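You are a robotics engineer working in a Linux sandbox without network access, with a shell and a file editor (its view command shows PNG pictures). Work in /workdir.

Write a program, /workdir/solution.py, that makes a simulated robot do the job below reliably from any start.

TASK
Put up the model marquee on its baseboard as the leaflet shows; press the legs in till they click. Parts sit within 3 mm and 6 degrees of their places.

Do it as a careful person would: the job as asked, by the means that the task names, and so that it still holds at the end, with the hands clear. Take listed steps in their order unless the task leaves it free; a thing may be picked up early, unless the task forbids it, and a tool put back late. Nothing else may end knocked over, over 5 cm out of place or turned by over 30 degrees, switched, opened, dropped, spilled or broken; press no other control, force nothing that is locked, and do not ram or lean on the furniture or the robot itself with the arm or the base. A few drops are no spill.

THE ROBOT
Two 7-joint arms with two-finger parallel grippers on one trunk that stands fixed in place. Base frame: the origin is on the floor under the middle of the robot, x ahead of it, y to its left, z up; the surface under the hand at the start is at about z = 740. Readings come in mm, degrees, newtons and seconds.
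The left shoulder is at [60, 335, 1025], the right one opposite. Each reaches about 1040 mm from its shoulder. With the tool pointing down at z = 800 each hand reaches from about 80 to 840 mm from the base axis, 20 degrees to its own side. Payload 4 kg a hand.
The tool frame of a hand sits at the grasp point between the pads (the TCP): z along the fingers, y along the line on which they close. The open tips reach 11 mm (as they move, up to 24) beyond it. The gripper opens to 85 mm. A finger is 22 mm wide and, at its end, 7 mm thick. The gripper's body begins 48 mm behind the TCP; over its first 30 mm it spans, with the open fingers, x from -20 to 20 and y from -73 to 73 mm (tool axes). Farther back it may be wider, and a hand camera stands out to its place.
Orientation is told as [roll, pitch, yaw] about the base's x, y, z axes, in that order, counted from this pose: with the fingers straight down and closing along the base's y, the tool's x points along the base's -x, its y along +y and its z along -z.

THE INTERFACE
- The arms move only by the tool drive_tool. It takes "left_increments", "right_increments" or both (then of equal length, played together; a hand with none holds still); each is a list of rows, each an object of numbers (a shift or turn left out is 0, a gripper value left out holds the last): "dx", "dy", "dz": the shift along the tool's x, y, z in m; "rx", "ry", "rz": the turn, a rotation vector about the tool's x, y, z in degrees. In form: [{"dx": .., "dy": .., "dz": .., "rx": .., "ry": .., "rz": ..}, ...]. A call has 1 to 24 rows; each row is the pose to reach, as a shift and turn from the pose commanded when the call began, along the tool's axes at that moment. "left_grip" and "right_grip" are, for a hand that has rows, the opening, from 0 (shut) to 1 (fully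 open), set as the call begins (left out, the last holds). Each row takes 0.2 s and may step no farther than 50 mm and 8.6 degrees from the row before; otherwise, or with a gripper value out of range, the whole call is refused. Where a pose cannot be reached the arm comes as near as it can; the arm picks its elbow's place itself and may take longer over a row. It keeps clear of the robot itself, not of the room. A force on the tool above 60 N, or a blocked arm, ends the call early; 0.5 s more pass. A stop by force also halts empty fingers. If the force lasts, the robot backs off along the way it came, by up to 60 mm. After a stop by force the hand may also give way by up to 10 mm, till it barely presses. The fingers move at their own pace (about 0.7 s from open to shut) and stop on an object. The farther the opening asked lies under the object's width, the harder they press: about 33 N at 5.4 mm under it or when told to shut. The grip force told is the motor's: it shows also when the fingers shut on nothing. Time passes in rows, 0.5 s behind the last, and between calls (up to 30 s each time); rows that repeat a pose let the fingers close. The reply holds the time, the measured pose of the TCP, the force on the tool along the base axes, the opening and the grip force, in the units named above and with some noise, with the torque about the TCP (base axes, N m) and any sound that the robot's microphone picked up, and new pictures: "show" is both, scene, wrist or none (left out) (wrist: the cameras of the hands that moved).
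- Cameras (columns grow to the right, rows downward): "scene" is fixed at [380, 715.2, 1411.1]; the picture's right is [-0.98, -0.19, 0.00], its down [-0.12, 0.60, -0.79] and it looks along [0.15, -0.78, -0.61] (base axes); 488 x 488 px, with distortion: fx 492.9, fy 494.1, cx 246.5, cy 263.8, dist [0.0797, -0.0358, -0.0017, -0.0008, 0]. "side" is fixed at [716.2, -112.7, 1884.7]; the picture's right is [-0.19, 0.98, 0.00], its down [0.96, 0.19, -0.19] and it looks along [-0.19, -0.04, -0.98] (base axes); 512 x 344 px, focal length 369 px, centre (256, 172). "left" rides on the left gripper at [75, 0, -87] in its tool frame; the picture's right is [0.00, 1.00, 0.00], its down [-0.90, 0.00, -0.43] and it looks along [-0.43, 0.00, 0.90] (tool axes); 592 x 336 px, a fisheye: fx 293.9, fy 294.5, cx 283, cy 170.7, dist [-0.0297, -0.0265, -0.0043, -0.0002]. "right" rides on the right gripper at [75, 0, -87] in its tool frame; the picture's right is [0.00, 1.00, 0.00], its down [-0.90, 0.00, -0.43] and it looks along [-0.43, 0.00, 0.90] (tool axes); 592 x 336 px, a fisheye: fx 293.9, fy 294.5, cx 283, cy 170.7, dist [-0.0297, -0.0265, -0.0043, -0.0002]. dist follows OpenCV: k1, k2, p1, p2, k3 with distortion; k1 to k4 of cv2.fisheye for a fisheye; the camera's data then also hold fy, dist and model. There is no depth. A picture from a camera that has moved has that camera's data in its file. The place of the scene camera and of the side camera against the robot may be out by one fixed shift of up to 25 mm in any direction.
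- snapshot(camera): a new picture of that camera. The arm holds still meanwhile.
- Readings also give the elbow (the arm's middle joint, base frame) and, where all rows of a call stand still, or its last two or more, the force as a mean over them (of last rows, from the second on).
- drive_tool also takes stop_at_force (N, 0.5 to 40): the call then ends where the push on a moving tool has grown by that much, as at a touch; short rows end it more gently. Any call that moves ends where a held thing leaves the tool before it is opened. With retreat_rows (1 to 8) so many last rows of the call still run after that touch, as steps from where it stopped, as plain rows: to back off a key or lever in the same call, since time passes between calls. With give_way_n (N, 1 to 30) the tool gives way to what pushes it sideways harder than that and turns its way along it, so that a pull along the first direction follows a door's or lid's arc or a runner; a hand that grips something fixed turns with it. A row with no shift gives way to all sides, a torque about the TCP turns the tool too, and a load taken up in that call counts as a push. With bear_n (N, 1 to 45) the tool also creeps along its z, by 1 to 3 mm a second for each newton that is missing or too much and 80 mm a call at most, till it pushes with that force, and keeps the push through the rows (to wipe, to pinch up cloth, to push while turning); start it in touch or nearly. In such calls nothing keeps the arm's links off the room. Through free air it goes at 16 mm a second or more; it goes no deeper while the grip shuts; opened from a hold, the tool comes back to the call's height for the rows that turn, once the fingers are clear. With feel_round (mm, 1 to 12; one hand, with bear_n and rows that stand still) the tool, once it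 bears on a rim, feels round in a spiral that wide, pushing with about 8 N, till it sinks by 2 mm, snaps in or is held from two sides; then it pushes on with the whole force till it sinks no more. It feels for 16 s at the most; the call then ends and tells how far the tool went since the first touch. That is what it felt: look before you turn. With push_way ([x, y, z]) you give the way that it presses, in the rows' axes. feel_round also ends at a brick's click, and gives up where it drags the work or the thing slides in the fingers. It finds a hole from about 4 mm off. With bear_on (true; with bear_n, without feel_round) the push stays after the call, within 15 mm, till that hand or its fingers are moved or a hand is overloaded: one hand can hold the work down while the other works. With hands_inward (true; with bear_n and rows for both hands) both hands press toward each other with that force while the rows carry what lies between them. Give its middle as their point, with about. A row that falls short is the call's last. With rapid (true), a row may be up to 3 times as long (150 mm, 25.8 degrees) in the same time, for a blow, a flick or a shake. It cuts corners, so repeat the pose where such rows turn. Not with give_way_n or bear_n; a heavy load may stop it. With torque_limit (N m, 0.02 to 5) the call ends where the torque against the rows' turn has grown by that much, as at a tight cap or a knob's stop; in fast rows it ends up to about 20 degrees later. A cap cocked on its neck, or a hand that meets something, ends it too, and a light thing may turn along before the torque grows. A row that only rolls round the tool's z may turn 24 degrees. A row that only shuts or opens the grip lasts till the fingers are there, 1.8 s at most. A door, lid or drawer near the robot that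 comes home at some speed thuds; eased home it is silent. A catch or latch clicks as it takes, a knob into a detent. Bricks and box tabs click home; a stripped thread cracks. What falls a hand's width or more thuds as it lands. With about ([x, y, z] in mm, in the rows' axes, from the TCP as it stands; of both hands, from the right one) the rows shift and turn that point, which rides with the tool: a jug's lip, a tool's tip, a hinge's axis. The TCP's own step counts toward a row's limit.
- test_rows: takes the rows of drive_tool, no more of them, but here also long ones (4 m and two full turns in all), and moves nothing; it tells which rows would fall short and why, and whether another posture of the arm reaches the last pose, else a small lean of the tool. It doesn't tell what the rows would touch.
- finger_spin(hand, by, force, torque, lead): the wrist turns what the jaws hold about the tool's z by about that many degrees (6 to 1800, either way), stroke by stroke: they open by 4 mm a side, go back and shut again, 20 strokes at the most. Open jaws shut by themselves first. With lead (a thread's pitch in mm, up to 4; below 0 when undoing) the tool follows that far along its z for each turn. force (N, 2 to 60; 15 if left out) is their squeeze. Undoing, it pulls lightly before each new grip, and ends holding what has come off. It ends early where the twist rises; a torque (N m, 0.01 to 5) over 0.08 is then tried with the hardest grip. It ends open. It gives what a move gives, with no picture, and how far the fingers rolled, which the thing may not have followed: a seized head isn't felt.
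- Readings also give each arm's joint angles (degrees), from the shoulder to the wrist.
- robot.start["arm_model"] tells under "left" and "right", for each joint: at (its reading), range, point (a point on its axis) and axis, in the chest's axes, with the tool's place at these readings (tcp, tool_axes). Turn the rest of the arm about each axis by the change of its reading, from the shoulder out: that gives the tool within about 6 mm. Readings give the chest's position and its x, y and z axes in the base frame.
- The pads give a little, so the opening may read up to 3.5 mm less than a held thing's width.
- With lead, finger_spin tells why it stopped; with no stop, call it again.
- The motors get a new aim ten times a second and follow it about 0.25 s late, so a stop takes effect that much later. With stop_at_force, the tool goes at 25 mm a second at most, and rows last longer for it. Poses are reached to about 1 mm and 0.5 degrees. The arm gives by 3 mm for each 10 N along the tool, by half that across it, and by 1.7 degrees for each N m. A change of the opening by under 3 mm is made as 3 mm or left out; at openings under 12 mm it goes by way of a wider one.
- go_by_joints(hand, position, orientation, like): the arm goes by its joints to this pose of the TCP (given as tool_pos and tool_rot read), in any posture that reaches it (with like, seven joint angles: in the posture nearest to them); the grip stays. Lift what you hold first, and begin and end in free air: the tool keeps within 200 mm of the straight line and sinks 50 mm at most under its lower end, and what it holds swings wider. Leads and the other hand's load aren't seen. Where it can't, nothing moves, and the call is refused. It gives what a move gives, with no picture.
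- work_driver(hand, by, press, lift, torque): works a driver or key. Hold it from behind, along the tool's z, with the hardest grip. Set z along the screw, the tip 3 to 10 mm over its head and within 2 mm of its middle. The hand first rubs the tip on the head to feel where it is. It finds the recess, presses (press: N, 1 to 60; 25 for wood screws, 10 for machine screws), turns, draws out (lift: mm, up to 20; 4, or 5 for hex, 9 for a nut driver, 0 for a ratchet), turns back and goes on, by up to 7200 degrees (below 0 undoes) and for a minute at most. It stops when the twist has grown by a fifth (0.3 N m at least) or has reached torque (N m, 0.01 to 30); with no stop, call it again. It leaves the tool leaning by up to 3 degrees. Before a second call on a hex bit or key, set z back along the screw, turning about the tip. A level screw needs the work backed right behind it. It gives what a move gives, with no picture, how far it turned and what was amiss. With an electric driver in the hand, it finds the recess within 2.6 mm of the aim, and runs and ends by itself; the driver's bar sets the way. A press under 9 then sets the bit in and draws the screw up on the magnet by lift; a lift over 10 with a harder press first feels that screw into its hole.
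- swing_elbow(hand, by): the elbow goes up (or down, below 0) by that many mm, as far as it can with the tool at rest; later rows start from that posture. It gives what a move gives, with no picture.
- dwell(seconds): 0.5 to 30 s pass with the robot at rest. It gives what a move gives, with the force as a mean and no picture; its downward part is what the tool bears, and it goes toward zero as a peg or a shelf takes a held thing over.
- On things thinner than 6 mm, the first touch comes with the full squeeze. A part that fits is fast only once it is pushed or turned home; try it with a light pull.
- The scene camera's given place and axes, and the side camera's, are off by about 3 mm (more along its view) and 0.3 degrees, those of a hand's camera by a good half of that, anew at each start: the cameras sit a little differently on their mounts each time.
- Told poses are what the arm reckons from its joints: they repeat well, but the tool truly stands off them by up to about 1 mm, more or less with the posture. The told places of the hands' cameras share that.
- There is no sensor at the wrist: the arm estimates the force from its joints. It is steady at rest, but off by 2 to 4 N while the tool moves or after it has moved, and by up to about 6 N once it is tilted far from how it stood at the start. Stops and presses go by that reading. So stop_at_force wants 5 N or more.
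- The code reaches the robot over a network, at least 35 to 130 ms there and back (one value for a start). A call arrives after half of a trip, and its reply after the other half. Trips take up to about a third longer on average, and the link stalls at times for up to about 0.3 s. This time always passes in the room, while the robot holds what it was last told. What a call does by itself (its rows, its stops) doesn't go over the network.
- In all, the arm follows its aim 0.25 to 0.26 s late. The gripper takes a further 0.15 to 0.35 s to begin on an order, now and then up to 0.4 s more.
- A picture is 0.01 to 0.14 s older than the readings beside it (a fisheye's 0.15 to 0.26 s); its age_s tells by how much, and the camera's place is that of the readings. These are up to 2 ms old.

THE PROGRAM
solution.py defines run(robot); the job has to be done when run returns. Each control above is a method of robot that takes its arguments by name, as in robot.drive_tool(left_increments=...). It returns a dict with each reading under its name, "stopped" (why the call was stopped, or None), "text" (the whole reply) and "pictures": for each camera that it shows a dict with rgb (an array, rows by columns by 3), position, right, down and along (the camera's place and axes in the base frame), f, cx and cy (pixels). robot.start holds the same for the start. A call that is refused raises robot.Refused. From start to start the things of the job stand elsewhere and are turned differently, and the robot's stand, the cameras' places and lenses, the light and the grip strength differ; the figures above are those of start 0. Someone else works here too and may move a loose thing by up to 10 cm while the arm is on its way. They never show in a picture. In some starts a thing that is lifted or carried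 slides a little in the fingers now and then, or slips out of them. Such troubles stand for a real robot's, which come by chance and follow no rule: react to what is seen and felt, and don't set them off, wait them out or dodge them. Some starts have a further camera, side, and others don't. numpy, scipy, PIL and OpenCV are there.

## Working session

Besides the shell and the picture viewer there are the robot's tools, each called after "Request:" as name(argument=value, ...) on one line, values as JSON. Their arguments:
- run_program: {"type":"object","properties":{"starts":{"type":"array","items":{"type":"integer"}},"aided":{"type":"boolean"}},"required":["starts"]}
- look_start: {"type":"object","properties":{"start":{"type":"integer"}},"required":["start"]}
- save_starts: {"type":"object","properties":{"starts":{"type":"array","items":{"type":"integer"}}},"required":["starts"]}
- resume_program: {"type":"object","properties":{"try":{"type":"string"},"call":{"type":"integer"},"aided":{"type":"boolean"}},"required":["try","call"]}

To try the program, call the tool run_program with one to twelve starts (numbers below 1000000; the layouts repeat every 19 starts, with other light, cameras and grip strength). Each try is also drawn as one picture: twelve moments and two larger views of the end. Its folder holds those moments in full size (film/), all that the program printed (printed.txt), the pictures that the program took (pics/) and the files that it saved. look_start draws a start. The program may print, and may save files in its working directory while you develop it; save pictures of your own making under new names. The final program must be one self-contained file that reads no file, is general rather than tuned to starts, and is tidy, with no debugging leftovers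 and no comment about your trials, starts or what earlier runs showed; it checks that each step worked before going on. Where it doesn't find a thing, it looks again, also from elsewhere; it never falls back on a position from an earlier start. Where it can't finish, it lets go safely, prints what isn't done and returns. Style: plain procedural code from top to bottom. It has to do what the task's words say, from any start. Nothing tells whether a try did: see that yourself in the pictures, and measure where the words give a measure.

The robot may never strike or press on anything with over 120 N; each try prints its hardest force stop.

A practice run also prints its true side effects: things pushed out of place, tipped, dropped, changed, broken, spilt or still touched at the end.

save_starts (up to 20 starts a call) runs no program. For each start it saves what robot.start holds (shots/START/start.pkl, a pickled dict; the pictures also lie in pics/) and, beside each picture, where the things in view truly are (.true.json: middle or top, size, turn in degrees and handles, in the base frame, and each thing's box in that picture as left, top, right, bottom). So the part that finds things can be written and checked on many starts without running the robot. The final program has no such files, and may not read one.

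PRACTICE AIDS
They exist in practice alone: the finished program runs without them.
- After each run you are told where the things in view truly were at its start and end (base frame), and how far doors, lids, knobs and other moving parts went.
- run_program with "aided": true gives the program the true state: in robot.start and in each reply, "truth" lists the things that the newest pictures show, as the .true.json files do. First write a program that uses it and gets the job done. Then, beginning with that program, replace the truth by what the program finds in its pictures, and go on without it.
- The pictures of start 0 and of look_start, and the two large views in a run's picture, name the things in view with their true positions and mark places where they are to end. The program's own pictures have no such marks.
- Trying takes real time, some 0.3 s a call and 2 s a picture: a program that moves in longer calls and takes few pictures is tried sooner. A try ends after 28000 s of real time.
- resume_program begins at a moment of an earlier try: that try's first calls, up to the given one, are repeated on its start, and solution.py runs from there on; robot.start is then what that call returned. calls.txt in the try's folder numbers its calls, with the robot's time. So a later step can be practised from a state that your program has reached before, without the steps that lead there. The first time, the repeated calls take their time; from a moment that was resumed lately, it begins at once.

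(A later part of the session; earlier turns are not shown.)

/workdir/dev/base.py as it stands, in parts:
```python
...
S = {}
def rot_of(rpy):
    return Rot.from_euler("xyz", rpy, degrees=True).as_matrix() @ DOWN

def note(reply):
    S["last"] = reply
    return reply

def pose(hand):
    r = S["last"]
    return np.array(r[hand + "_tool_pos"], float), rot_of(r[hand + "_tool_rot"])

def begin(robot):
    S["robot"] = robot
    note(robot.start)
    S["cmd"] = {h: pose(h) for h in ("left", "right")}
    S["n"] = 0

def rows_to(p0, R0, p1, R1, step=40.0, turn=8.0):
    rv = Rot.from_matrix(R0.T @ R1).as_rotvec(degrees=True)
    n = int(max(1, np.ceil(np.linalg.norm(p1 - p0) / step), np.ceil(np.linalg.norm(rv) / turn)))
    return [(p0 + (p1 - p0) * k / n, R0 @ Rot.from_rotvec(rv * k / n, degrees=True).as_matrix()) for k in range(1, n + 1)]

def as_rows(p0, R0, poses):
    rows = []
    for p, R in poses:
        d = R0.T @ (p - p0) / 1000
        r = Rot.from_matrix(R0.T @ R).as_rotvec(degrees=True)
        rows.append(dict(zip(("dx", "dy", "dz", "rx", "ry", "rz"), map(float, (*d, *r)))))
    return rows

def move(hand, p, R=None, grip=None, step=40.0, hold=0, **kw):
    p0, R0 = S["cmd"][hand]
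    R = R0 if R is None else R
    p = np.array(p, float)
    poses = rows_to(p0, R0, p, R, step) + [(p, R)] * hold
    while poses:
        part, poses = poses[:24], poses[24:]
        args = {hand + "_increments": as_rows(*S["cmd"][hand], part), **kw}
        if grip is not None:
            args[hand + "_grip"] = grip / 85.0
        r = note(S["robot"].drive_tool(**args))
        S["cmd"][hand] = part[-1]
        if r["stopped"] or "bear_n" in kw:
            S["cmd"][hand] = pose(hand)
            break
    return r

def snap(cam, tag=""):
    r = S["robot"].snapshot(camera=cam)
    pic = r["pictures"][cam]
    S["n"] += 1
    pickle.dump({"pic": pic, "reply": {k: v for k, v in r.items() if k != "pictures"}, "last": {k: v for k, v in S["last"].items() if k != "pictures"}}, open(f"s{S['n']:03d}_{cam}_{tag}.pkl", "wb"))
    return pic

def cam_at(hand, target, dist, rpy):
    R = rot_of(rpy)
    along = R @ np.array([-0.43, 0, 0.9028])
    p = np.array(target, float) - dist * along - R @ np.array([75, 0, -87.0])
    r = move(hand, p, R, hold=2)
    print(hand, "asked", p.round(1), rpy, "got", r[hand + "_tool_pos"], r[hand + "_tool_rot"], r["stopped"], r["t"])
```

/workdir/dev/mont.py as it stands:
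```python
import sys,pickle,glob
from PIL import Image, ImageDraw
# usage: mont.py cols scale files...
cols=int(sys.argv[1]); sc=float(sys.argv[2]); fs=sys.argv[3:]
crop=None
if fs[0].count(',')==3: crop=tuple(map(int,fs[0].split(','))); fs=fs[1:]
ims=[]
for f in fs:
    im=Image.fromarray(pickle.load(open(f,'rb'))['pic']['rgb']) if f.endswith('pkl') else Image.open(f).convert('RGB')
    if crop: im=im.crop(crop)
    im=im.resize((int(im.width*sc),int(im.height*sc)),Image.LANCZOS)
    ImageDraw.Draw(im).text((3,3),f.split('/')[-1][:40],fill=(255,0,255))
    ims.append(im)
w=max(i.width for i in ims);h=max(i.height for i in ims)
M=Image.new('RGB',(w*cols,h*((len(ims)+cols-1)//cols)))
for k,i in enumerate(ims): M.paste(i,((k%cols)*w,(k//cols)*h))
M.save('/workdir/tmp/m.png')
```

View /workdir/tmp/a.png

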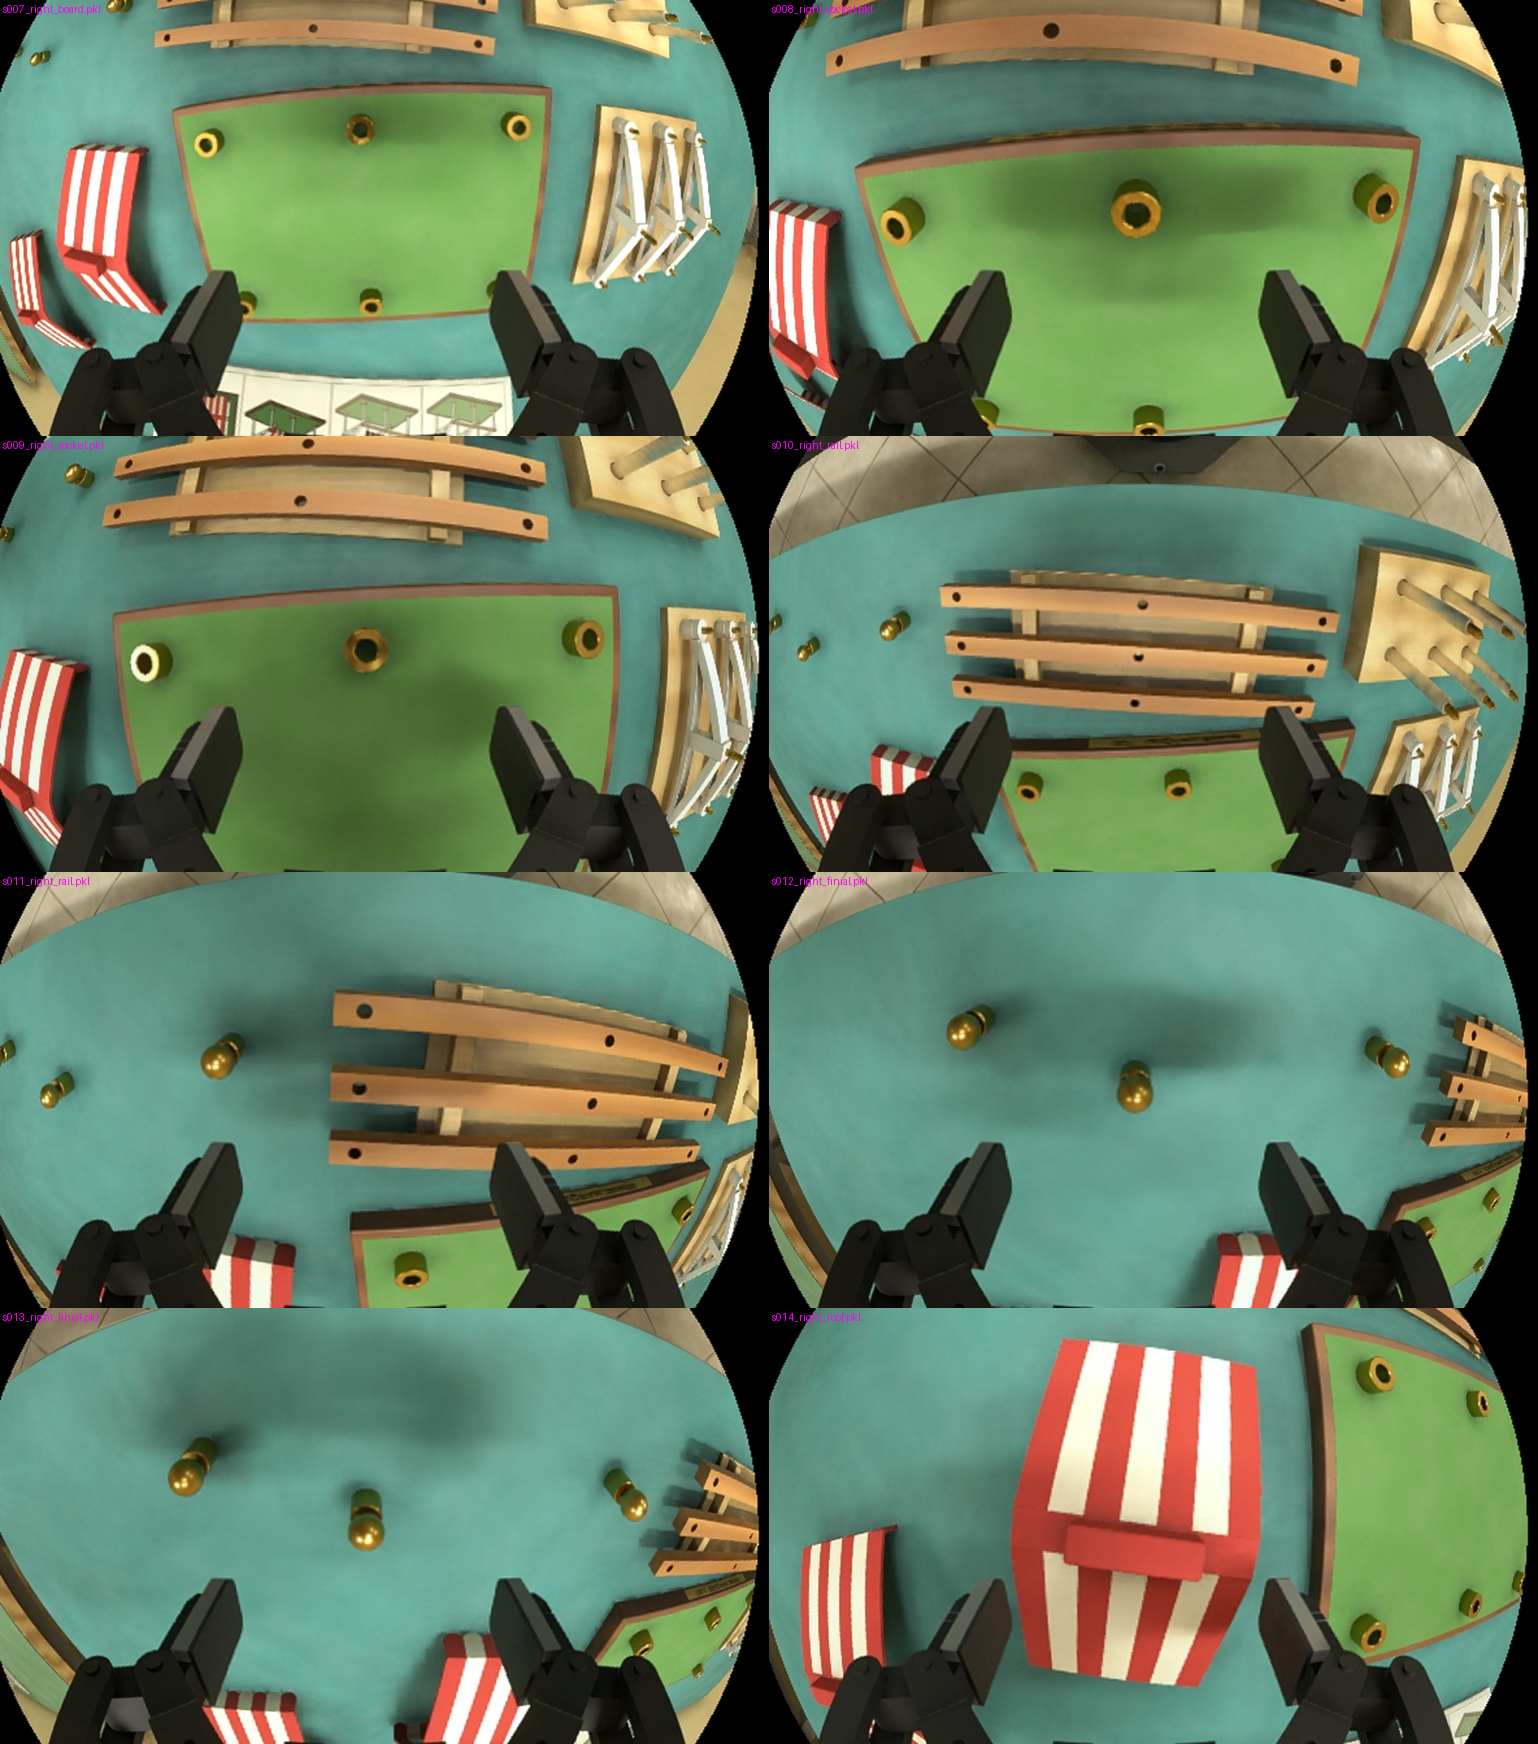

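View /workdir/tmp/m.png

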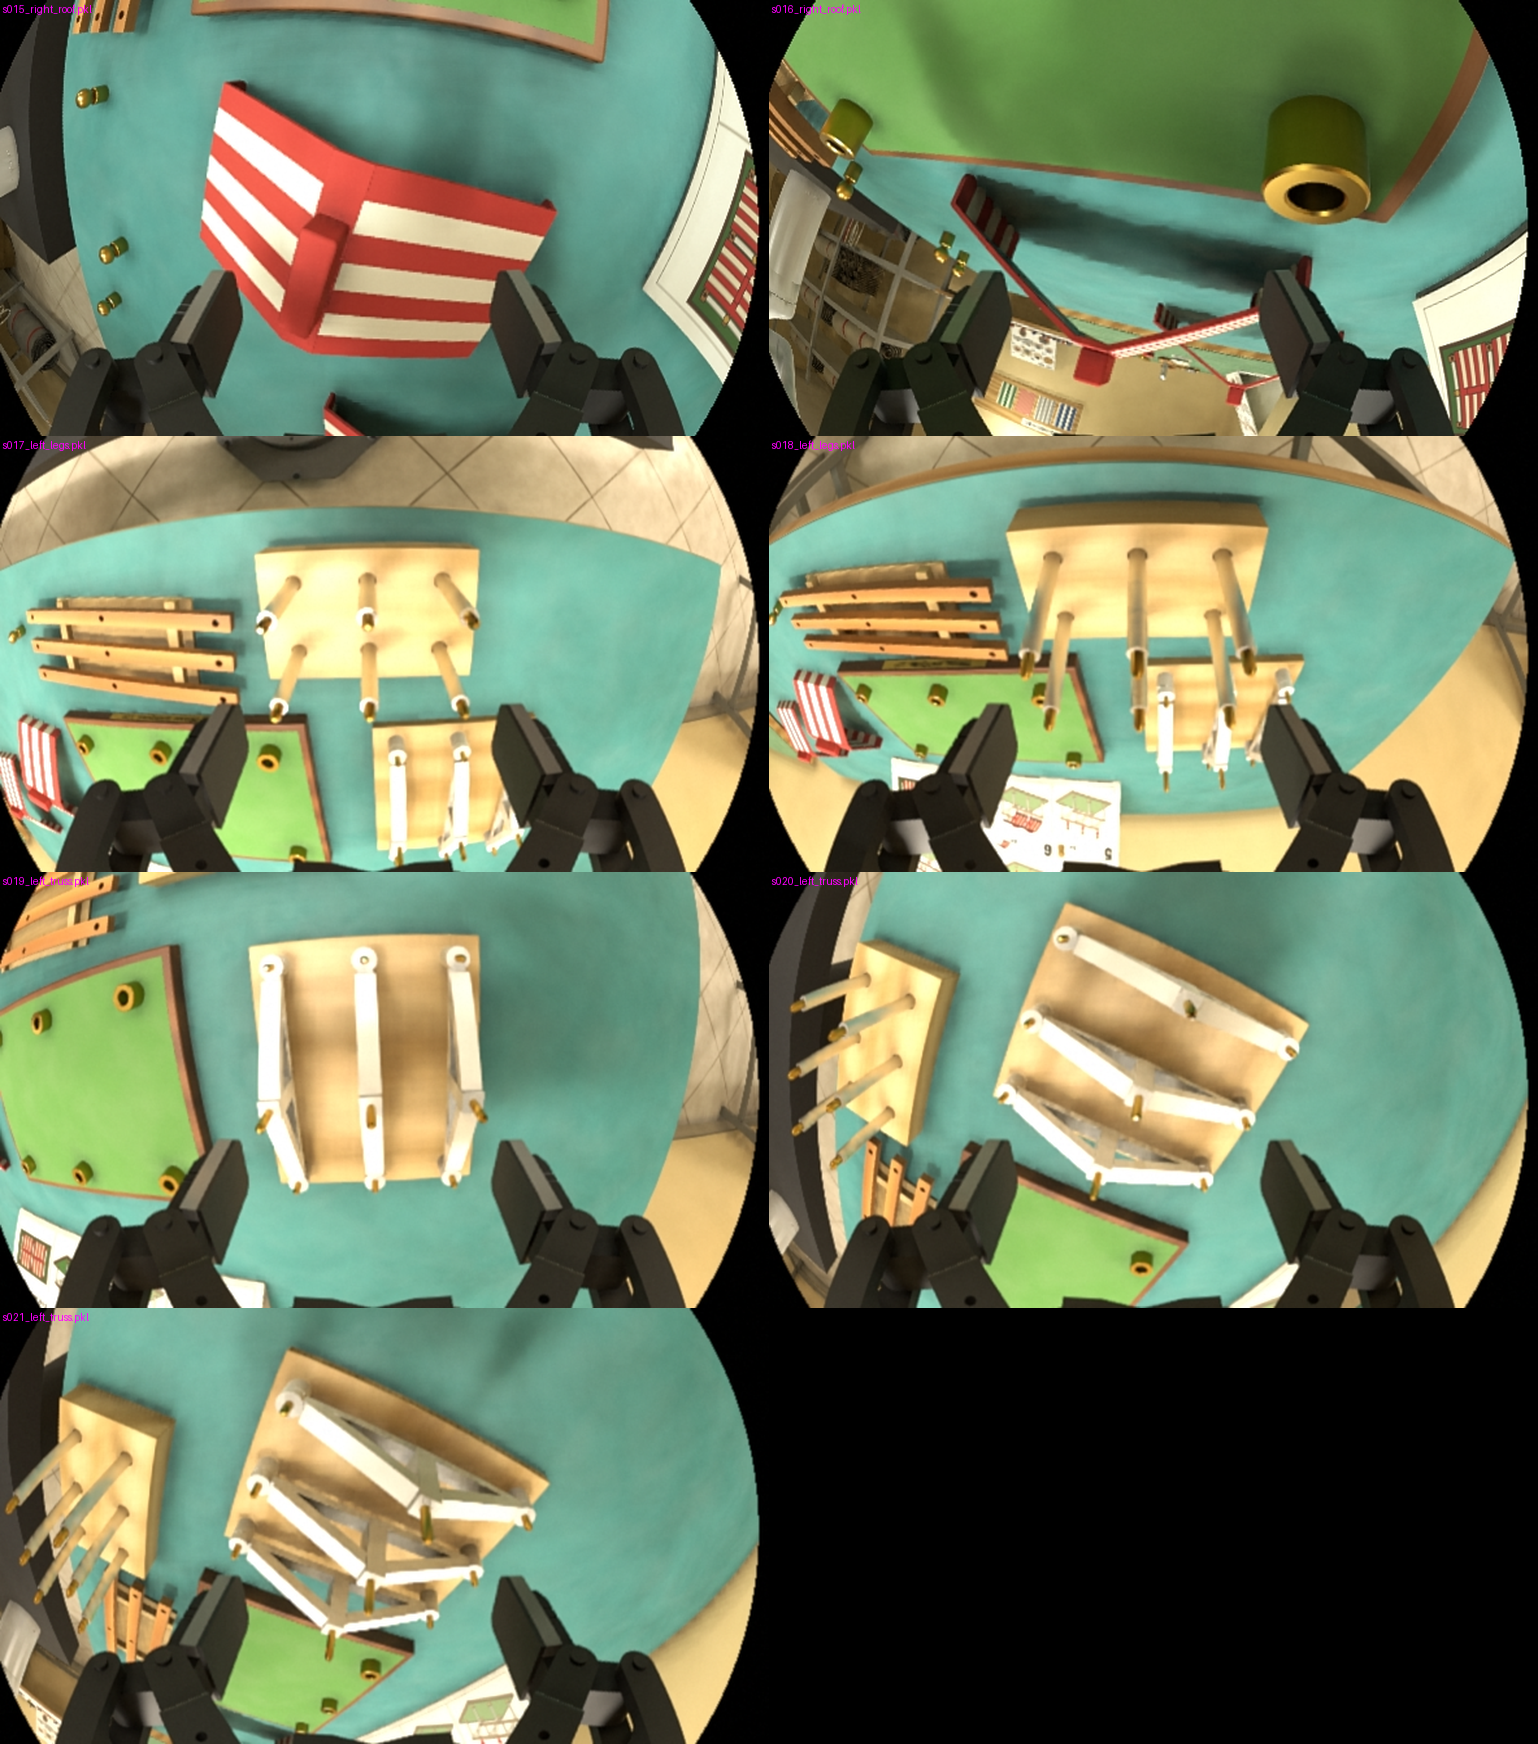

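```bash
cd /workdir; python3 dev/mont.py 4 0.65 shots/{0,1,2,3,4,5,6,7,8,9,10,11,12,13,14,15,16,17,18}/pics/000_left.png; python3 -c "
import json
for s in range(0,19,2):
  for c in ('left','right'):
    d=json.load(open(f'shots/{s}/pics/000_{c}.json')); print(s,c,d['position'],d['f'],d['fy'],d['cx'],d['cy'],d['dist'])
"
```

```text
0 left [355.8, 159.7, 1149.8] 293.9 294.5 283.0 170.7 [-0.0297, -0.0265, -0.0043, -0.0002]
0 right [355.3, -163.1, 1140.8] 293.9 294.5 283.0 170.7 [-0.0297, -0.0265, -0.0043, -0.0002]
2 left [413.9, 239.0, 1121.9] 293.9 294.5 283.0 170.7 [-0.0297, -0.0265, -0.0043, -0.0002]
2 right [356.6, -160.9, 1149.7] 293.9 294.5 283.0 170.7 [-0.0297, -0.0265, -0.0043, -0.0002]
4 left [464.1, 64.2, 1161.4] 293.9 294.5 283.0 170.7 [-0.0297, -0.0265, -0.0043, -0.0002]
4 right [450.2, -381.1, 1111.0] 293.9 294.5 283.0 170.7 [-0.0297, -0.0265, -0.0043, -0.0002]
6 left [444.5, 160.2, 1128.8] 293.9 294.5 283.0 170.7 [-0.0297, -0.0265, -0.0043, -0.0002]
6 right [405.0, -253.4, 1121.8] 293.9 294.5 283.0 170.7 [-0.0297, -0.0265, -0.0043, -0.0002]
8 left [392.0, 277.0, 1130.1] 293.9 294.5 283.0 170.7 [-0.0297, -0.0265, -0.0043, -0.0002]
8 right [452.4, -128.4, 1089.9] 293.9 294.5 283.0 170.7 [-0.0297, -0.0265, -0.0043, -0.0002]
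10 left [397.1, 269.0, 1159.8] 293.9 294.5 283.0 170.7 [-0.0297, -0.0265, -0.0043, -0.0002]
10 right [426.9, -209.1, 1135.3] 293.9 294.5 283.0 170.7 [-0.0297, -0.0265, -0.0043, -0.0002]
12 left [443.2, 163.7, 1127.1] 293.9 294.5 283.0 170.7 [-0.0297, -0.0265, -0.0043, -0.0002]
12 right [473.7, -302.3, 1081.9] 293.9 294.5 283.0 170.7 [-0.0297, -0.0265, -0.0043, -0.0002]
14 left [386.5, 285.7, 1112.1] 293.9 294.5 283.0 170.7 [-0.0297, -0.0265, -0.0043, -0.0002]
14 right [374.7, -94.1, 1134.5] 293.9 294.5 283.0 170.7 [-0.0297, -0.0265, -0.0043, -0.0002]
16 left [394.7, 271.3, 1103.4] 293.9 294.5 283.0 170.7 [-0.0297, -0.0265, -0.0043, -0.0002]
16 right [379.6, -66.2, 1169.4] 293.9 294.5 283.0 170.7 [-0.0297, -0.0265, -0.0043, -0.0002]
18 left [443.6, 351.7, 1077.8] 293.9 294.5 283.0 170.7 [-0.0297, -0.0265, -0.0043, -0.0002]
18 right [377.6, -80.1, 1133.1] 293.9 294.5 283.0 170.7 [-0.0297, -0.0265, -0.0043, -0.0002]
```

View /workdir/tmp/m.png

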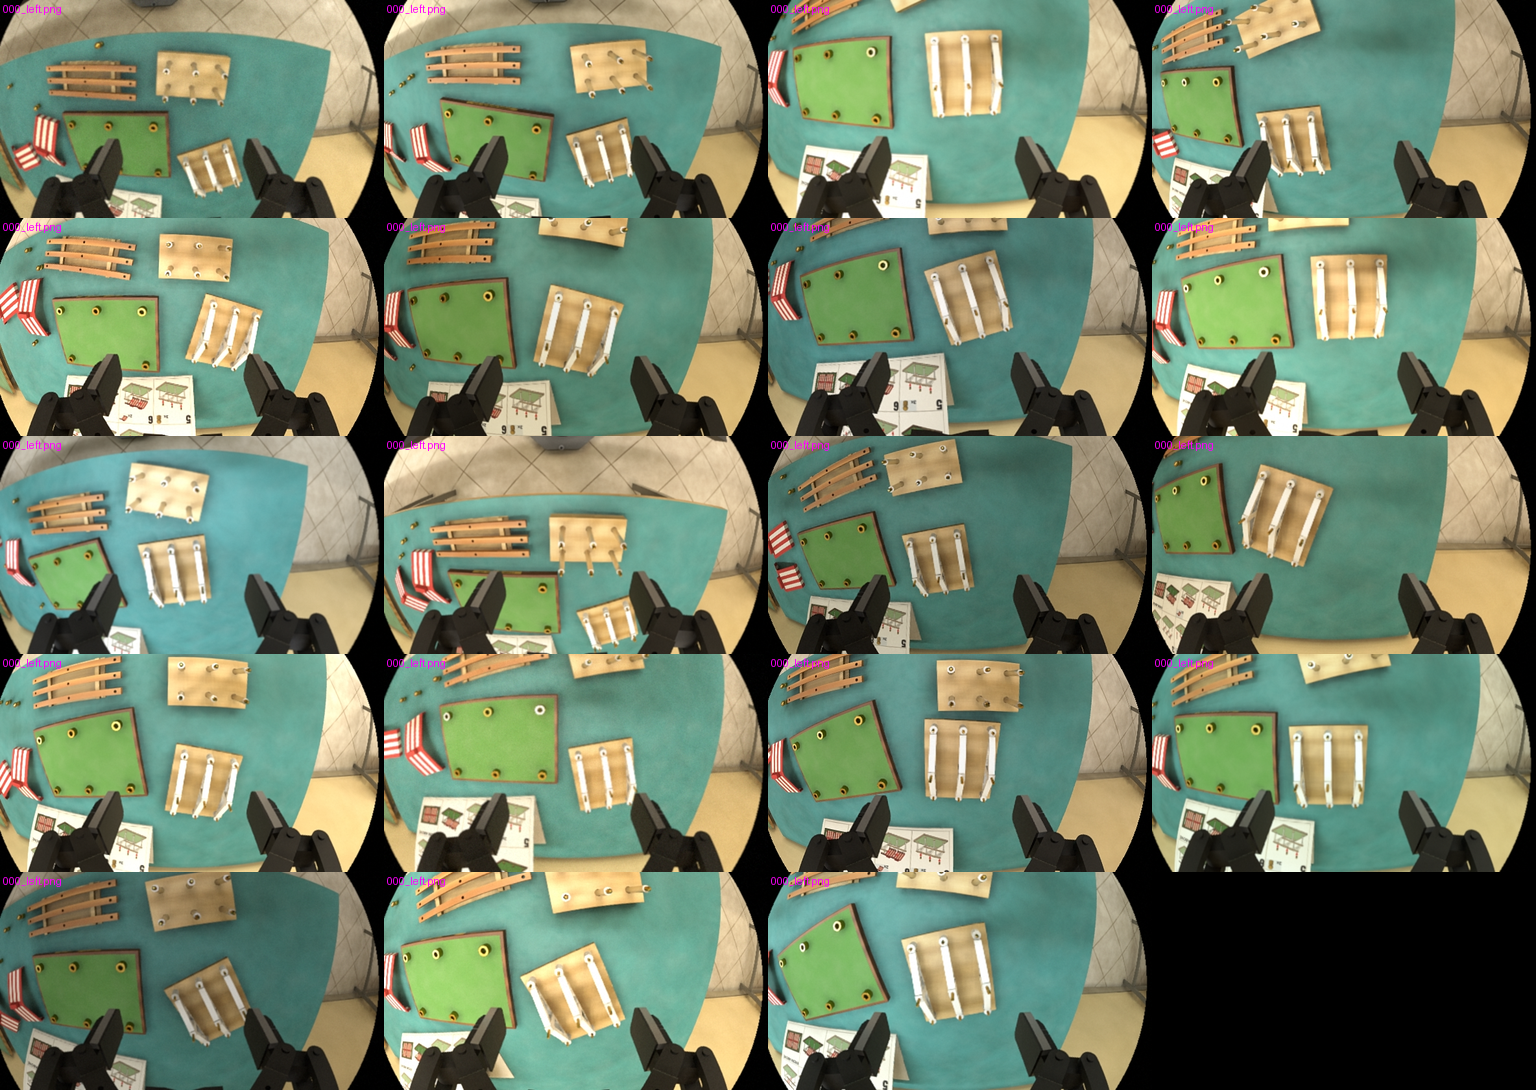

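```bash
cd /workdir; cat > dev/mnt.py <<'E'
import pickle,numpy as np,glob
from base import *
np.set_printoptions(precision=4,suppress=True,linewidth=200)
def mount(r,p,h):
    R=rot_of(r[h+'_tool_rot']); t=np.array(r[h+'_tool_pos'])
    C=np.c_[p['right'],p['down'],p['along']]
    return (R.T@(p['position']-t)).round(2), (R.T@C).T.ravel()
for s in range(5):
    r=pickle.load(open(f'/workdir/shots/{s}/start.pkl','rb'))
    for h in('left','right'): print(s,h,*mount(r,r['pictures'][h],h))
for f in sorted(glob.glob('/workdir/runs/002_start7/*.pkl'))[5:14]:
    d=pickle.load(open(f,'rb')); h='left' if 'left' in f else 'right'
    print(*mount(d['last'],d['pic'],h), d['pic']['age_s'])
print(d['reply']); print(d['last'])
E
python3 dev/mnt.py; python3 dev/mont.py 2 3.6 180,60,390,250 runs/002_start7/s017*.pkl runs/002_start7/s018*.pkl runs/002_start7/s019*.pkl runs/002_start7/s021*.pkl
```

```text
0 left [ 74.75  -0.1  -87.63] [-0.0002  1.      0.0001 -0.9029 -0.0001 -0.4299 -0.4299 -0.0002  0.9029]
0 right [ 74.5  -0.2 -87.6] [ 0.001   1.      0.0011 -0.9028  0.0015 -0.4299 -0.4299 -0.0005  0.9028]
1 left [ 75.6   -0.15 -87.5 ] [-0.0005  1.     -0.0012 -0.9019 -0.0009 -0.432  -0.432   0.0009  0.9019]
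1 right [ 75.6   0.  -87.9] [ 0.0001  1.     -0.0016 -0.9014 -0.0006 -0.4331 -0.4331  0.0014  0.9014]
2 left [ 74.7   0.2 -87.8] [-0.0007  1.     -0.0005 -0.903  -0.0007 -0.4296 -0.4296  0.0001  0.903 ]
2 right [ 74.5    0.02 -87.9 ] [-0.0009  1.     -0.0006 -0.9032 -0.0011 -0.4293 -0.4293  0.0001  0.9032]
3 left [ 75.05  -0.6  -87.83] [-0.      1.     -0.0013 -0.903  -0.0006 -0.4298 -0.4298  0.0012  0.903 ]
3 right [ 75.4   -0.85 -87.8 ] [ 0.0004  1.     -0.0018 -0.9026 -0.0005 -0.4305 -0.4305  0.002   0.9026]
4 left [ 75.55  -0.08 -87.53] [ 0.001   1.     -0.0024 -0.9031  0.     -0.4295 -0.4295  0.0026  0.903 ]
4 right [ 75.5  -0.2 -87.5] [ 0.0011  1.     -0.0025 -0.9027 -0.0002 -0.4302 -0.4302  0.0027  0.9028]
[ 74.38   0.23 -87.53] [ 0.0001  1.     -0.0007 -0.9026 -0.0003 -0.4303 -0.4304  0.0007  0.9026] 0.205
[ 74.41  -0.18 -87.84] [ 0.0018  1.     -0.0024 -0.9027  0.0006 -0.4302 -0.4302  0.003   0.9027] 0.217
[ 74.61  -0.08 -87.84] [ 0.0024  1.     -0.0012 -0.9027  0.0016 -0.4303 -0.4303  0.0021  0.9027] 0.232
[ 74.97   0.13 -87.89] [ 0.0022  1.      0.0004 -0.9026  0.0021 -0.4305 -0.4305  0.0006  0.9026] 0.228
[ 74.41   0.39 -87.84] [ 0.0022  1.     -0.0013 -0.903   0.0014 -0.4297 -0.4297  0.0021  0.903 ] 0.219
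[ 74.45   0.08 -87.63] [ 0.002   1.     -0.0007 -0.903   0.0014 -0.4296 -0.4296  0.0016  0.903 ] 0.214
[ 74.55   0.41 -87.83] [ 0.001   1.     -0.0005 -0.9028  0.0007 -0.4301 -0.43    0.0009  0.9028] 0.218
[ 74.42   0.03 -87.75] [ 0.0012  1.     -0.0015 -0.9026  0.0005 -0.4307 -0.4307  0.0018  0.9026] 0.224
[ 75.05   0.15 -88.08] [ 0.0008  1.     -0.0004 -0.9024  0.0007 -0.4309 -0.4309  0.0007  0.9024] 0.22
{'stopped': None, 'text': 'taken', 'taken': '', 'truth': [{'name': 'model baseboard', 'centre': [548.0, -25.0, 757.0], 'size': [300.0, 210.0, 34.0], 'yaw': -87.0, 'tilt': 0, 'foot_top_z': [740.0, 774.0]}, {'name': 'roof truss', 'centre': [529.0, 309.0, 792.0], 'size': [14.0, 164.0, 84.0], 'yaw': -87.0, 'tilt': 0, 'foot_top_z': [750.0, 834.0]}, {'name': 'roof truss', 'centre': [531.0, 254.0, 792.0], 'size': [14.0, 164.0, 84.0], 'yaw': -87.0, 'tilt': 0, 'foot_top_z': [750.0, 834.0]}, {'name': 'roof truss', 'centre': [534.0, 200.0, 792.0], 'size': [14.0, 164.0, 84.0], 'yaw': -87.0, 'tilt': 0, 'foot_top_z': [750.0, 834.0]}, {'name': 'roof rail', 'centre': [334.0, -56.0, 760.0], 'size': [254.0, 13.0, 10.0], 'yaw': -94.0, 'tilt': 0, 'foot_top_z': [755.0, 765.0]}, {'name': 'roof rail', 'centre': [367.0, -59.0, 760.0], 'size': [254.0, 13.0, 10.0], 'yaw': -94.0, 'tilt': 0, 'foot_top_z': [755.0, 765.0]}, {'name': 'roof rail', 'centre': [400.0, -61.0, 760.0], 'size': [254.0, 13.0, 10.0], 'yaw': -94.0, 'tilt': 0, 'foot_top_z': [755.0, 765.0]}, {'name': 'ball finial', 'centre': [363.0, -363.0, 755.0], 'size': [15.0, 15.0, 30.0], 'yaw': -14.0, 'tilt': 0, 'foot_top_z': [740.0, 770.0]}, {'name': 'ball finial', 'centre': [347.0, -235.0, 755.0], 'size': [15.0, 15.0, 30.0], 'yaw': 102.0, 'tilt': 0, 'foot_top_z': [740.0, 770.0]}, {'name': 'ball finial', 'centre': [333.0, -435.0, 755.0],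 'size': [15.0, 15.0, 30.0], 'yaw': -140.0, 'tilt': 0, 'foot_top_z': [740.0, 770.0]}, {'name': 'striped roof bay', 'centre': [564.0, -277.0, 780.0], 'size': [96.0, 174.0, 80.0], 'yaw': 82.0, 'tilt': 0, 'foot_top_z': [740.0, 820.0]}, {'name': 'striped roof bay', 'centre': [658.0, -460.0, 780.0], 'size': [96.0, 174.0, 80.0], 'yaw': -82.0, 'tilt': 0, 'foot_top_z': [740.0, 820.0]}, {'name': 'marquee leg', 'centre': [362.0, 222.0, 800.0], 'size': [10.0, 10.0, 108.0], 'yaw': -89.0, 'tilt': 0, 'foot_top_z': [746.0, 854.0]}, {'name': 'marquee leg', 'centre': [363.0, 172.0, 800.0], 'size': [10.0, 10.0, 108.0], 'yaw': -89.0, 'tilt': 0, 'foot_top_z': [746.0, 854.0]}, {'name': 'marquee leg', 'centre': [364.0, 122.0, 800.0], 'size': [10.0, 10.0, 108.0], 'yaw': -89.0, 'tilt': 0, 'foot_top_z': [746.0, 854.0]}, {'name': 'marquee leg', 'centre': [312.0, 221.0, 800.0], 'size': [10.0, 10.0, 108.0], 'yaw': -89.0, 'tilt': 0, 'foot_top_z': [746.0, 854.0]}]}
{'stopped': None, 'text': "t: 33.2\nleft_tool_pos: [400.3, 349.8, 1050.2]\nleft_tool_rot: [0.0, 0.0, 0.1]\nleft_wrist_force: [1.7, 0.0, 0.3]\nleft_mean force: [1.62, -0.2, 0.28]\nleft_moment: [0.22, 0.19, 0.08]\nleft_gripper_width: 85.2\nleft_grip_force: 0.0\nleft_joint angles: [-46.9, 9.4, -50.1, 99.1, 7.4, 74.9, 175.2]\nleft_elbow: [98.1, 382.2, 1441.0]\nright_tool_pos: [581.4, -277.1, 837.7]\nright_tool_rot: [0.1, 15.0, 0.0]\nright_wrist_force: [-1.4, 0.5, 4.2]\nright_mean force: [-0.6, 1.1, 3.12]\nright_moment: [0.06, -0.49, -0.13]\nright_gripper_width: 85.2\nright_grip_force: 0.2\nright_joint angles: [-19.9, 66.9, -64.5, 66.1, 48.8, 90.2, 143.3]\nright_elbow: [419.0, -468.9, 1195.1]\nright joints allow a turn about the tool's z of: [360.0, -40.0]\nchest position: [0.1, -0.1, 1024.7]\nchest axes: [[1.0, 0.0, 0.0], [0.0, 1.0, 0.0], [0.0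, 0.0, 1.0]]", 't': 33.2, 'left_tool_pos': [400.3, 349.8, 1050.2], 'left_tool_rot': [0.0, 0.0, 0.1], 'left_wrist_force': [1.7, 0.0, 0.3], 'left_mean force': [1.62, -0.2, 0.28], 'left_moment': [0.22, 0.19, 0.08], 'left_gripper_width': 85.2, 'left_grip_force': 0.0, 'left_joint angles': [-46.9, 9.4, -50.1, 99.1, 7.4, 74.9, 175.2], 'left_elbow': [98.1, 382.2, 1441.0], 'right_tool_pos': [581.4, -277.1, 837.7], 'right_tool_rot': [0.1, 15.0, 0.0], 'right_wrist_force': [-1.4, 0.5, 4.2], 'right_mean force': [-0.6, 1.1, 3.12], 'right_moment': [0.06, -0.49, -0.13], 'right_gripper_width': 85.2, 'right_grip_force': 0.2, 'right_joint angles': [-19.9, 66.9, -64.5, 66.1, 48.8, 90.2, 143.3], 'right_elbow': [419.0, -468.9, 1195.1], "right joints allow a turn about the tool's z of": [360.0, -40.0], 'chest position': [0.1, -0.1, 1024.7], 'chest axes': [[1.0, 0.0, 0.0], [0.0, 1.0, 0.0], [0.0, 0.0, 1.0]], 'truth': [{'name': 'model baseboard', 'centre': [548.0, -25.0, 757.0], 'size': [300.0, 210.0, 34.0], 'yaw': -87.0, 'tilt': 0, 'foot_top_z': [740.0, 774.0]}, {'name': 'roof truss', 'centre': [529.0, 309.0, 792.0], 'size': [14.0, 164.0, 84.0], 'yaw': -87.0, 'tilt': 0, 'foot_top_z': [750.0, 834.0]}, {'name': 'roof truss', 'centre': [531.0, 254.0, 792.0], 'size': [14.0, 164.0, 84.0], 'yaw': -87.0, 'tilt': 0, 'foot_top_z': [750.0, 834.0]}, {'name': 'roof truss', 'centre': [534.0, 200.0, 792.0], 'size': [14.0, 164.0, 84.0], 'yaw': -87.0, 'tilt': 0, 'foot_top_z': [750.0, 834.0]}, {'name': 'roof rail', 'centre': [334.0, -56.0, 760.0], 'size': [254.0, 13.0, 10.0], 'yaw': -94.0, 'tilt': 0, 'foot_top_z': [755.0, 765.0]}, {'name': 'roof rail', 'centre': [367.0, -59.0, 760.0], 'size': [254.0, 13.0, 10.0], 'yaw': -94.0, 'tilt': 0, 'foot_top_z': [755.0, 765.0]}, {'name': 'roof rail', 'centre': [400.0, -61.0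, 760.0], 'size': [254.0, 13.0, 10.0], 'yaw': -94.0, 'tilt': 0, 'foot_top_z': [755.0, 765.0]}, {'name': 'ball finial', 'centre': [363.0, -363.0, 755.0], 'size': [15.0, 15.0, 30.0], 'yaw': -14.0, 'tilt': 0, 'foot_top_z': [740.0, 770.0]}, {'name': 'ball finial', 'centre': [347.0, -235.0, 755.0], 'size': [15.0, 15.0, 30.0], 'yaw': 102.0, 'tilt': 0, 'foot_top_z': [740.0, 770.0]}, {'name': 'ball finial', 'centre': [333.0, -435.0, 755.0], 'size': [15.0, 15.0, 30.0], 'yaw': -140.0, 'tilt': 0, 'foot_top_z': [740.0, 770.0]}, {'name': 'striped roof bay', 'centre': [564.0, -277.0, 780.0], 'size': [96.0, 174.0, 80.0], 'yaw': 82.0, 'tilt': 0, 'foot_top_z': [740.0, 820.0]}, {'name': 'striped roof bay', 'centre': [658.0, -460.0, 780.0], 'size': [96.0, 174.0, 80.0], 'yaw': -82.0, 'tilt': 0, 'foot_top_z': [740.0, 820.0]}, {'name': 'marquee leg', 'centre': [362.0, 222.0, 800.0], 'size': [10.0, 10.0, 108.0], 'yaw': -89.0, 'tilt': 0, 'foot_top_z': [746.0, 854.0]}, {'name': 'marquee leg', 'centre': [363.0, 172.0, 800.0], 'size': [10.0, 10.0, 108.0], 'yaw': -89.0, 'tilt': 0, 'foot_top_z': [746.0, 854.0]}, {'name': 'marquee leg', 'centre': [364.0, 122.0, 800.0], 'size': [10.0, 10.0, 108.0], 'yaw': -89.0, 'tilt': 0, 'foot_top_z': [746.0, 854.0]}, {'name': 'marquee leg', 'centre': [312.0, 221.0, 800.0], 'size': [10.0, 10.0, 108.0], 'yaw': -89.0, 'tilt': 0, 'foot_top_z': [746.0, 854.0]}]}
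```

View /workdir/tmp/m.png

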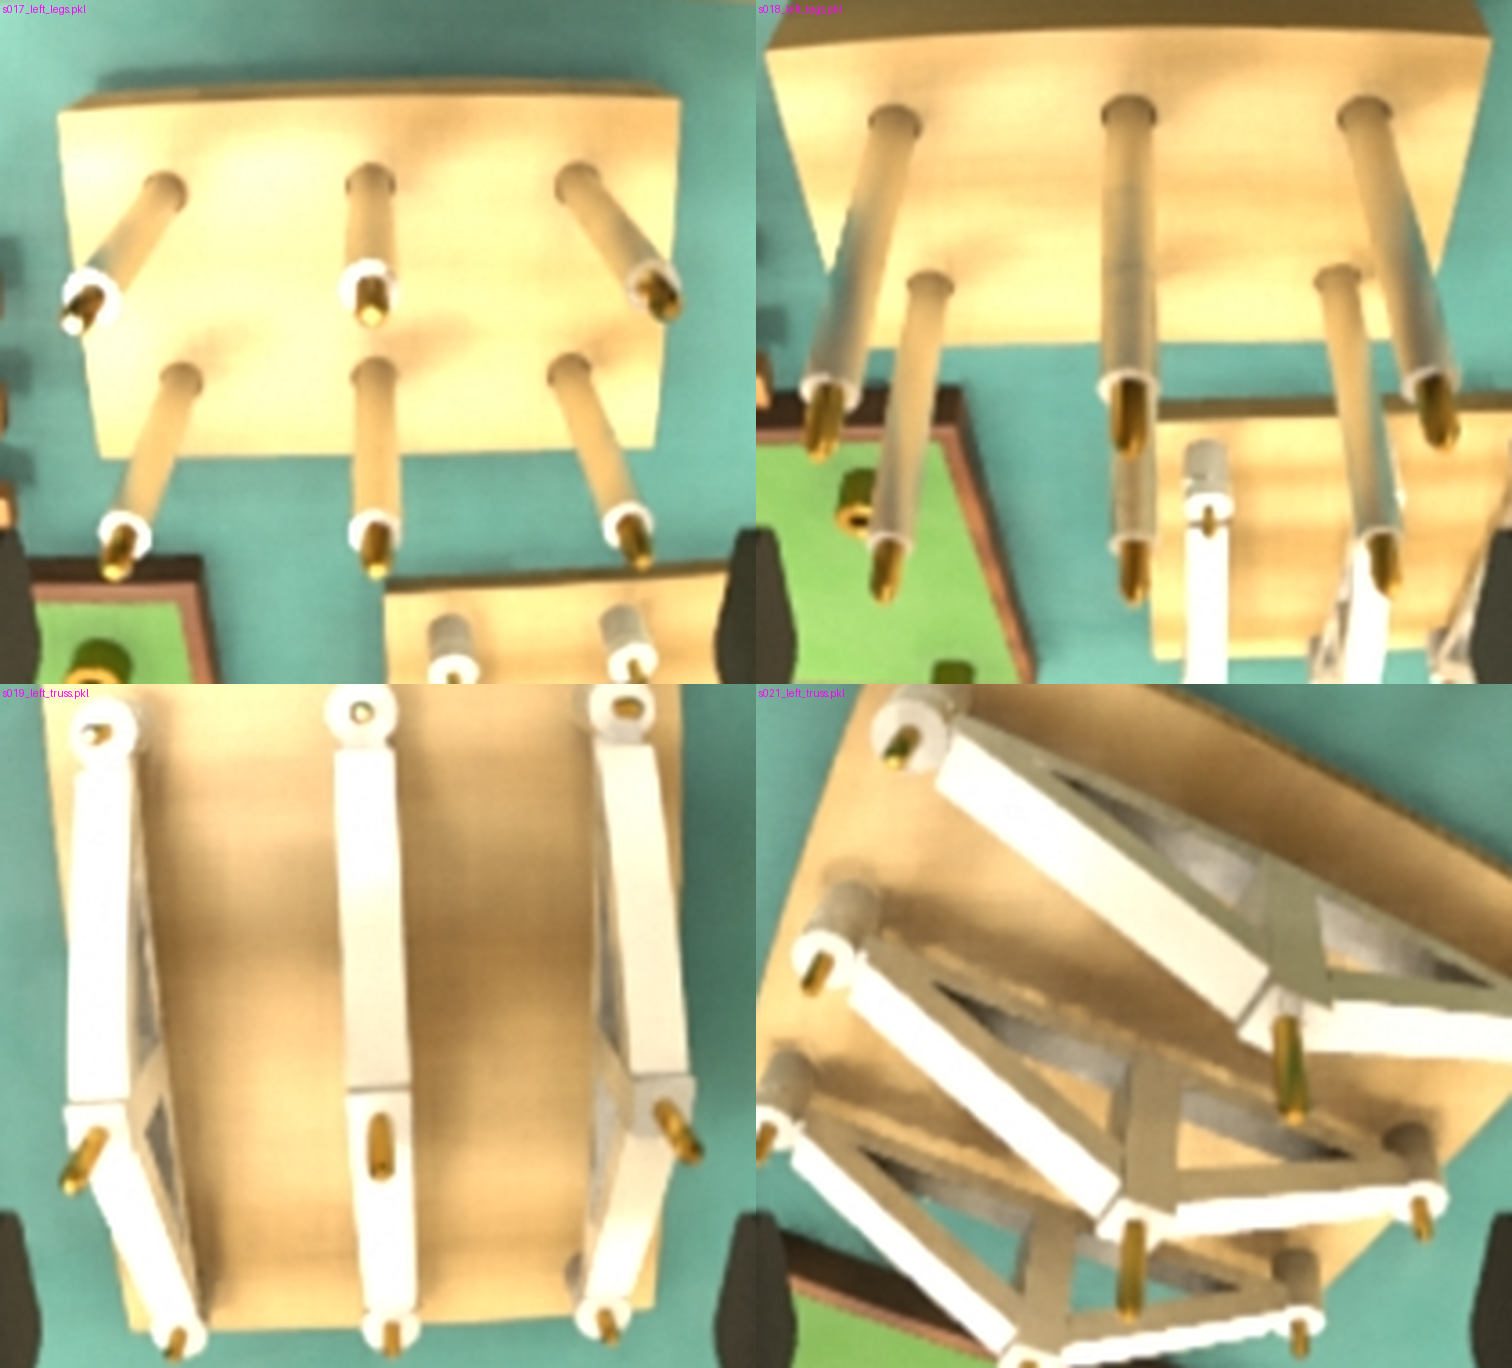

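```bash
cd /workdir; python3 - <<'E'
s=open('dev/base.py').read()
a=s.index('def move('); b=s.index('def snap(')
s=s[:a]+'''def move(hand, p, R=None, grip=None, step=40.0, hold=0, **kw):
    p0, R0 = pose(hand)
    R = R0 if R is None else R
    p = np.array(p, float)
    poses = rows_to(p0, R0, p, R, step, 7.0) + [(p, R)] * hold
    while poses:
        part, poses = poses[:24], poses[24:]
        args = {hand + "_increments": as_rows(*pose(hand), part), **kw}
        if grip is not None:
            args[hand + "_grip"] = grip / 85.0
        r = note(S["robot"].drive_tool(**args))
        if r["stopped"] or np.linalg.norm(pose(hand)[0] - part[-1][0]) > 4 or np.abs(pose(hand)[1] - part[-1][1]).max() > .02:
            print("SHORT", hand, p.round(), r[hand + "_tool_pos"], r[hand + "_tool_rot"], r["stopped"], r[hand + "_joint angles"])
            break
    return r

'''+s[b:]
s=s.replace('''"reply": {k: v for k, v in r.items() if k != "pictures"}, ''','')
s=s.replace('''    print(hand, "asked"''','''    0 and print(hand, "asked"''')
open('dev/base.py','w').write(s)
E
cp dev/base.py solution.py; cat >> solution.py <<'E'

def joints(hand, p, rpy):
    try:
        r = note(S["robot"].go_by_joints(hand=hand, position=list(map(float, p)), orientation=list(map(float, rpy))))
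        print("gbj", r[hand + "_tool_pos"], r[hand + "_tool_rot"], r[hand + "_joint angles"], r["t"])
    except S["robot"].Refused as e:
        print("refused", e)

def show(holder, tag, z):
    other = "right" if holder == "left" else "left"
    s = 1 if holder == "left" else -1
    move(other, [450, -s * 250, 1050], rot_of([0, 0, -s * 90]))
    move(other, [450, -s * 150, 1050], rot_of([0, 90, -s * 90]))
    move(holder, [450, s * 40, 1080], rot_of([0, 0, 0]))
    snap(holder, tag + "held")
    cam_at(other, [450, s * 40, 1080 - z], 180, [0, 105, -s * 90]); snap(other, tag)
    cam_at(other, [450, s * 40, 1080 - z], 180, [0, 80, -s * 90]); snap(other, tag)
    move(other, [450, -s * 200, 1050], rot_of([0, 90, -s * 90]))
    move(holder, [450, s * 80, 1080], rot_of([-s * 90, 0, 0]))
    cam_at(other, [450, s * (80 - 2 * z), 1080], 160, [0, 105, -s * 90]); snap(other, tag + "under")
    if tag == "truss":
        cam_at(other, [525, s * (80 - 2 * z), 1080], 145, [0, 105, -s * 90]); snap(other, tag + "under")
    snap(holder, tag + "held")
    move(other, [450, -s * 250, 1050], rot_of([0, 90, -s * 90]))
    move(holder, [450, s * 120, 1080], rot_of([0, 0, 0]))

def fetch(hand, p, yaw, tag, z):
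    p = np.array(p, float)
    move(hand, p + [0, 0, 130], rot_of([0, 0, yaw]), grip=32, hold=2); snap(hand, tag + "pre")
    move(hand, p + [0, 0, 50], rot_of([0, 0, yaw]), hold=2); snap(hand, tag + "pre")
    move(hand, p, rot_of([0, 0, yaw]), step=15); snap(hand, tag + "at")
    r = move(hand, p, rot_of([0, 0, yaw]), grip=0, hold=4); snap(hand, tag + "shut")
    print(tag, r[hand + "_gripper_width"], r[hand + "_grip_force"], r[hand + "_wrist_force"], r[hand + "_tool_pos"])
    move(hand, p + [0, 0, 30], step=10)
    move(hand, [p[0], p[1], 1050])
    show(hand, tag, z)
    move(hand, [p[0], p[1], 1050], rot_of([0, 0, yaw]))
    move(hand, p + [0, 0, 40], rot_of([0, 0, yaw]))
    r = move(hand, p - [0, 0, 5], rot_of([0, 0, yaw]), step=4, stop_at_force=6)
    print(tag, "back", r[hand + "_tool_pos"], r[hand + "_wrist_force"], r["stopped"])
    move(hand, pose(hand)[0], grip=32, hold=3)
    move(hand, [p[0], p[1], 1050])

def run(robot):
    begin(robot)
    for hand, s in (("right", -1), ("left", 1)):
        other = "right" if hand == "left" else "left"
        move(other, [400, -s * 420, 1050], rot_of([0, 0, -s * 60]))
        for yaw, pitch, d, dx, dy in ((0, 0, 300, 20, 0), (0, 20, 230, 20, 0), (45, 0, 220, 0, 0), (90, 0, 300, 0, 0), (90, 25, 220, 0, 0), (90, -15, 220, 0, 0), (135, 0, 250, 0, 0), (180, 0, 300, -20, 0), (180, 25, 220, -20, 0), (180, 0, 170, 75, 0), (180, 0, 170, -75, 0)):
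            cam_at(hand, [558 + dx, 5 + dy, 774], d + 30, [0, pitch, s * yaw]); p = snap(hand, "board")
        for k in range(3):
            r = robot.dwell(seconds=1.0 + 4 * k)
            p = robot.snapshot(camera=hand)["pictures"][hand]
            print(r[hand + "_tool_pos"], r[hand + "_tool_rot"], p["position"], p["along"], r[hand + "_wrist_force"])
        move(hand, [450, s * 200, 1050], rot_of([0, 0, s * 60]))
    fetch("left", [580, 291, 812], -15, "truss", 30)
    fetch("left", [366, 300, 842], -8, "leg", 45)
    move("left", [450, 300, 1050])
    move("right", [450, -250, 1050], rot_of([0, 0, -90]))
    fetch("right", [426, -336, 770], -45, "finial", 15)
    fetch("right", [535, -226, 831], -93, "roof", 40)
E
```

```text
(no output)
```

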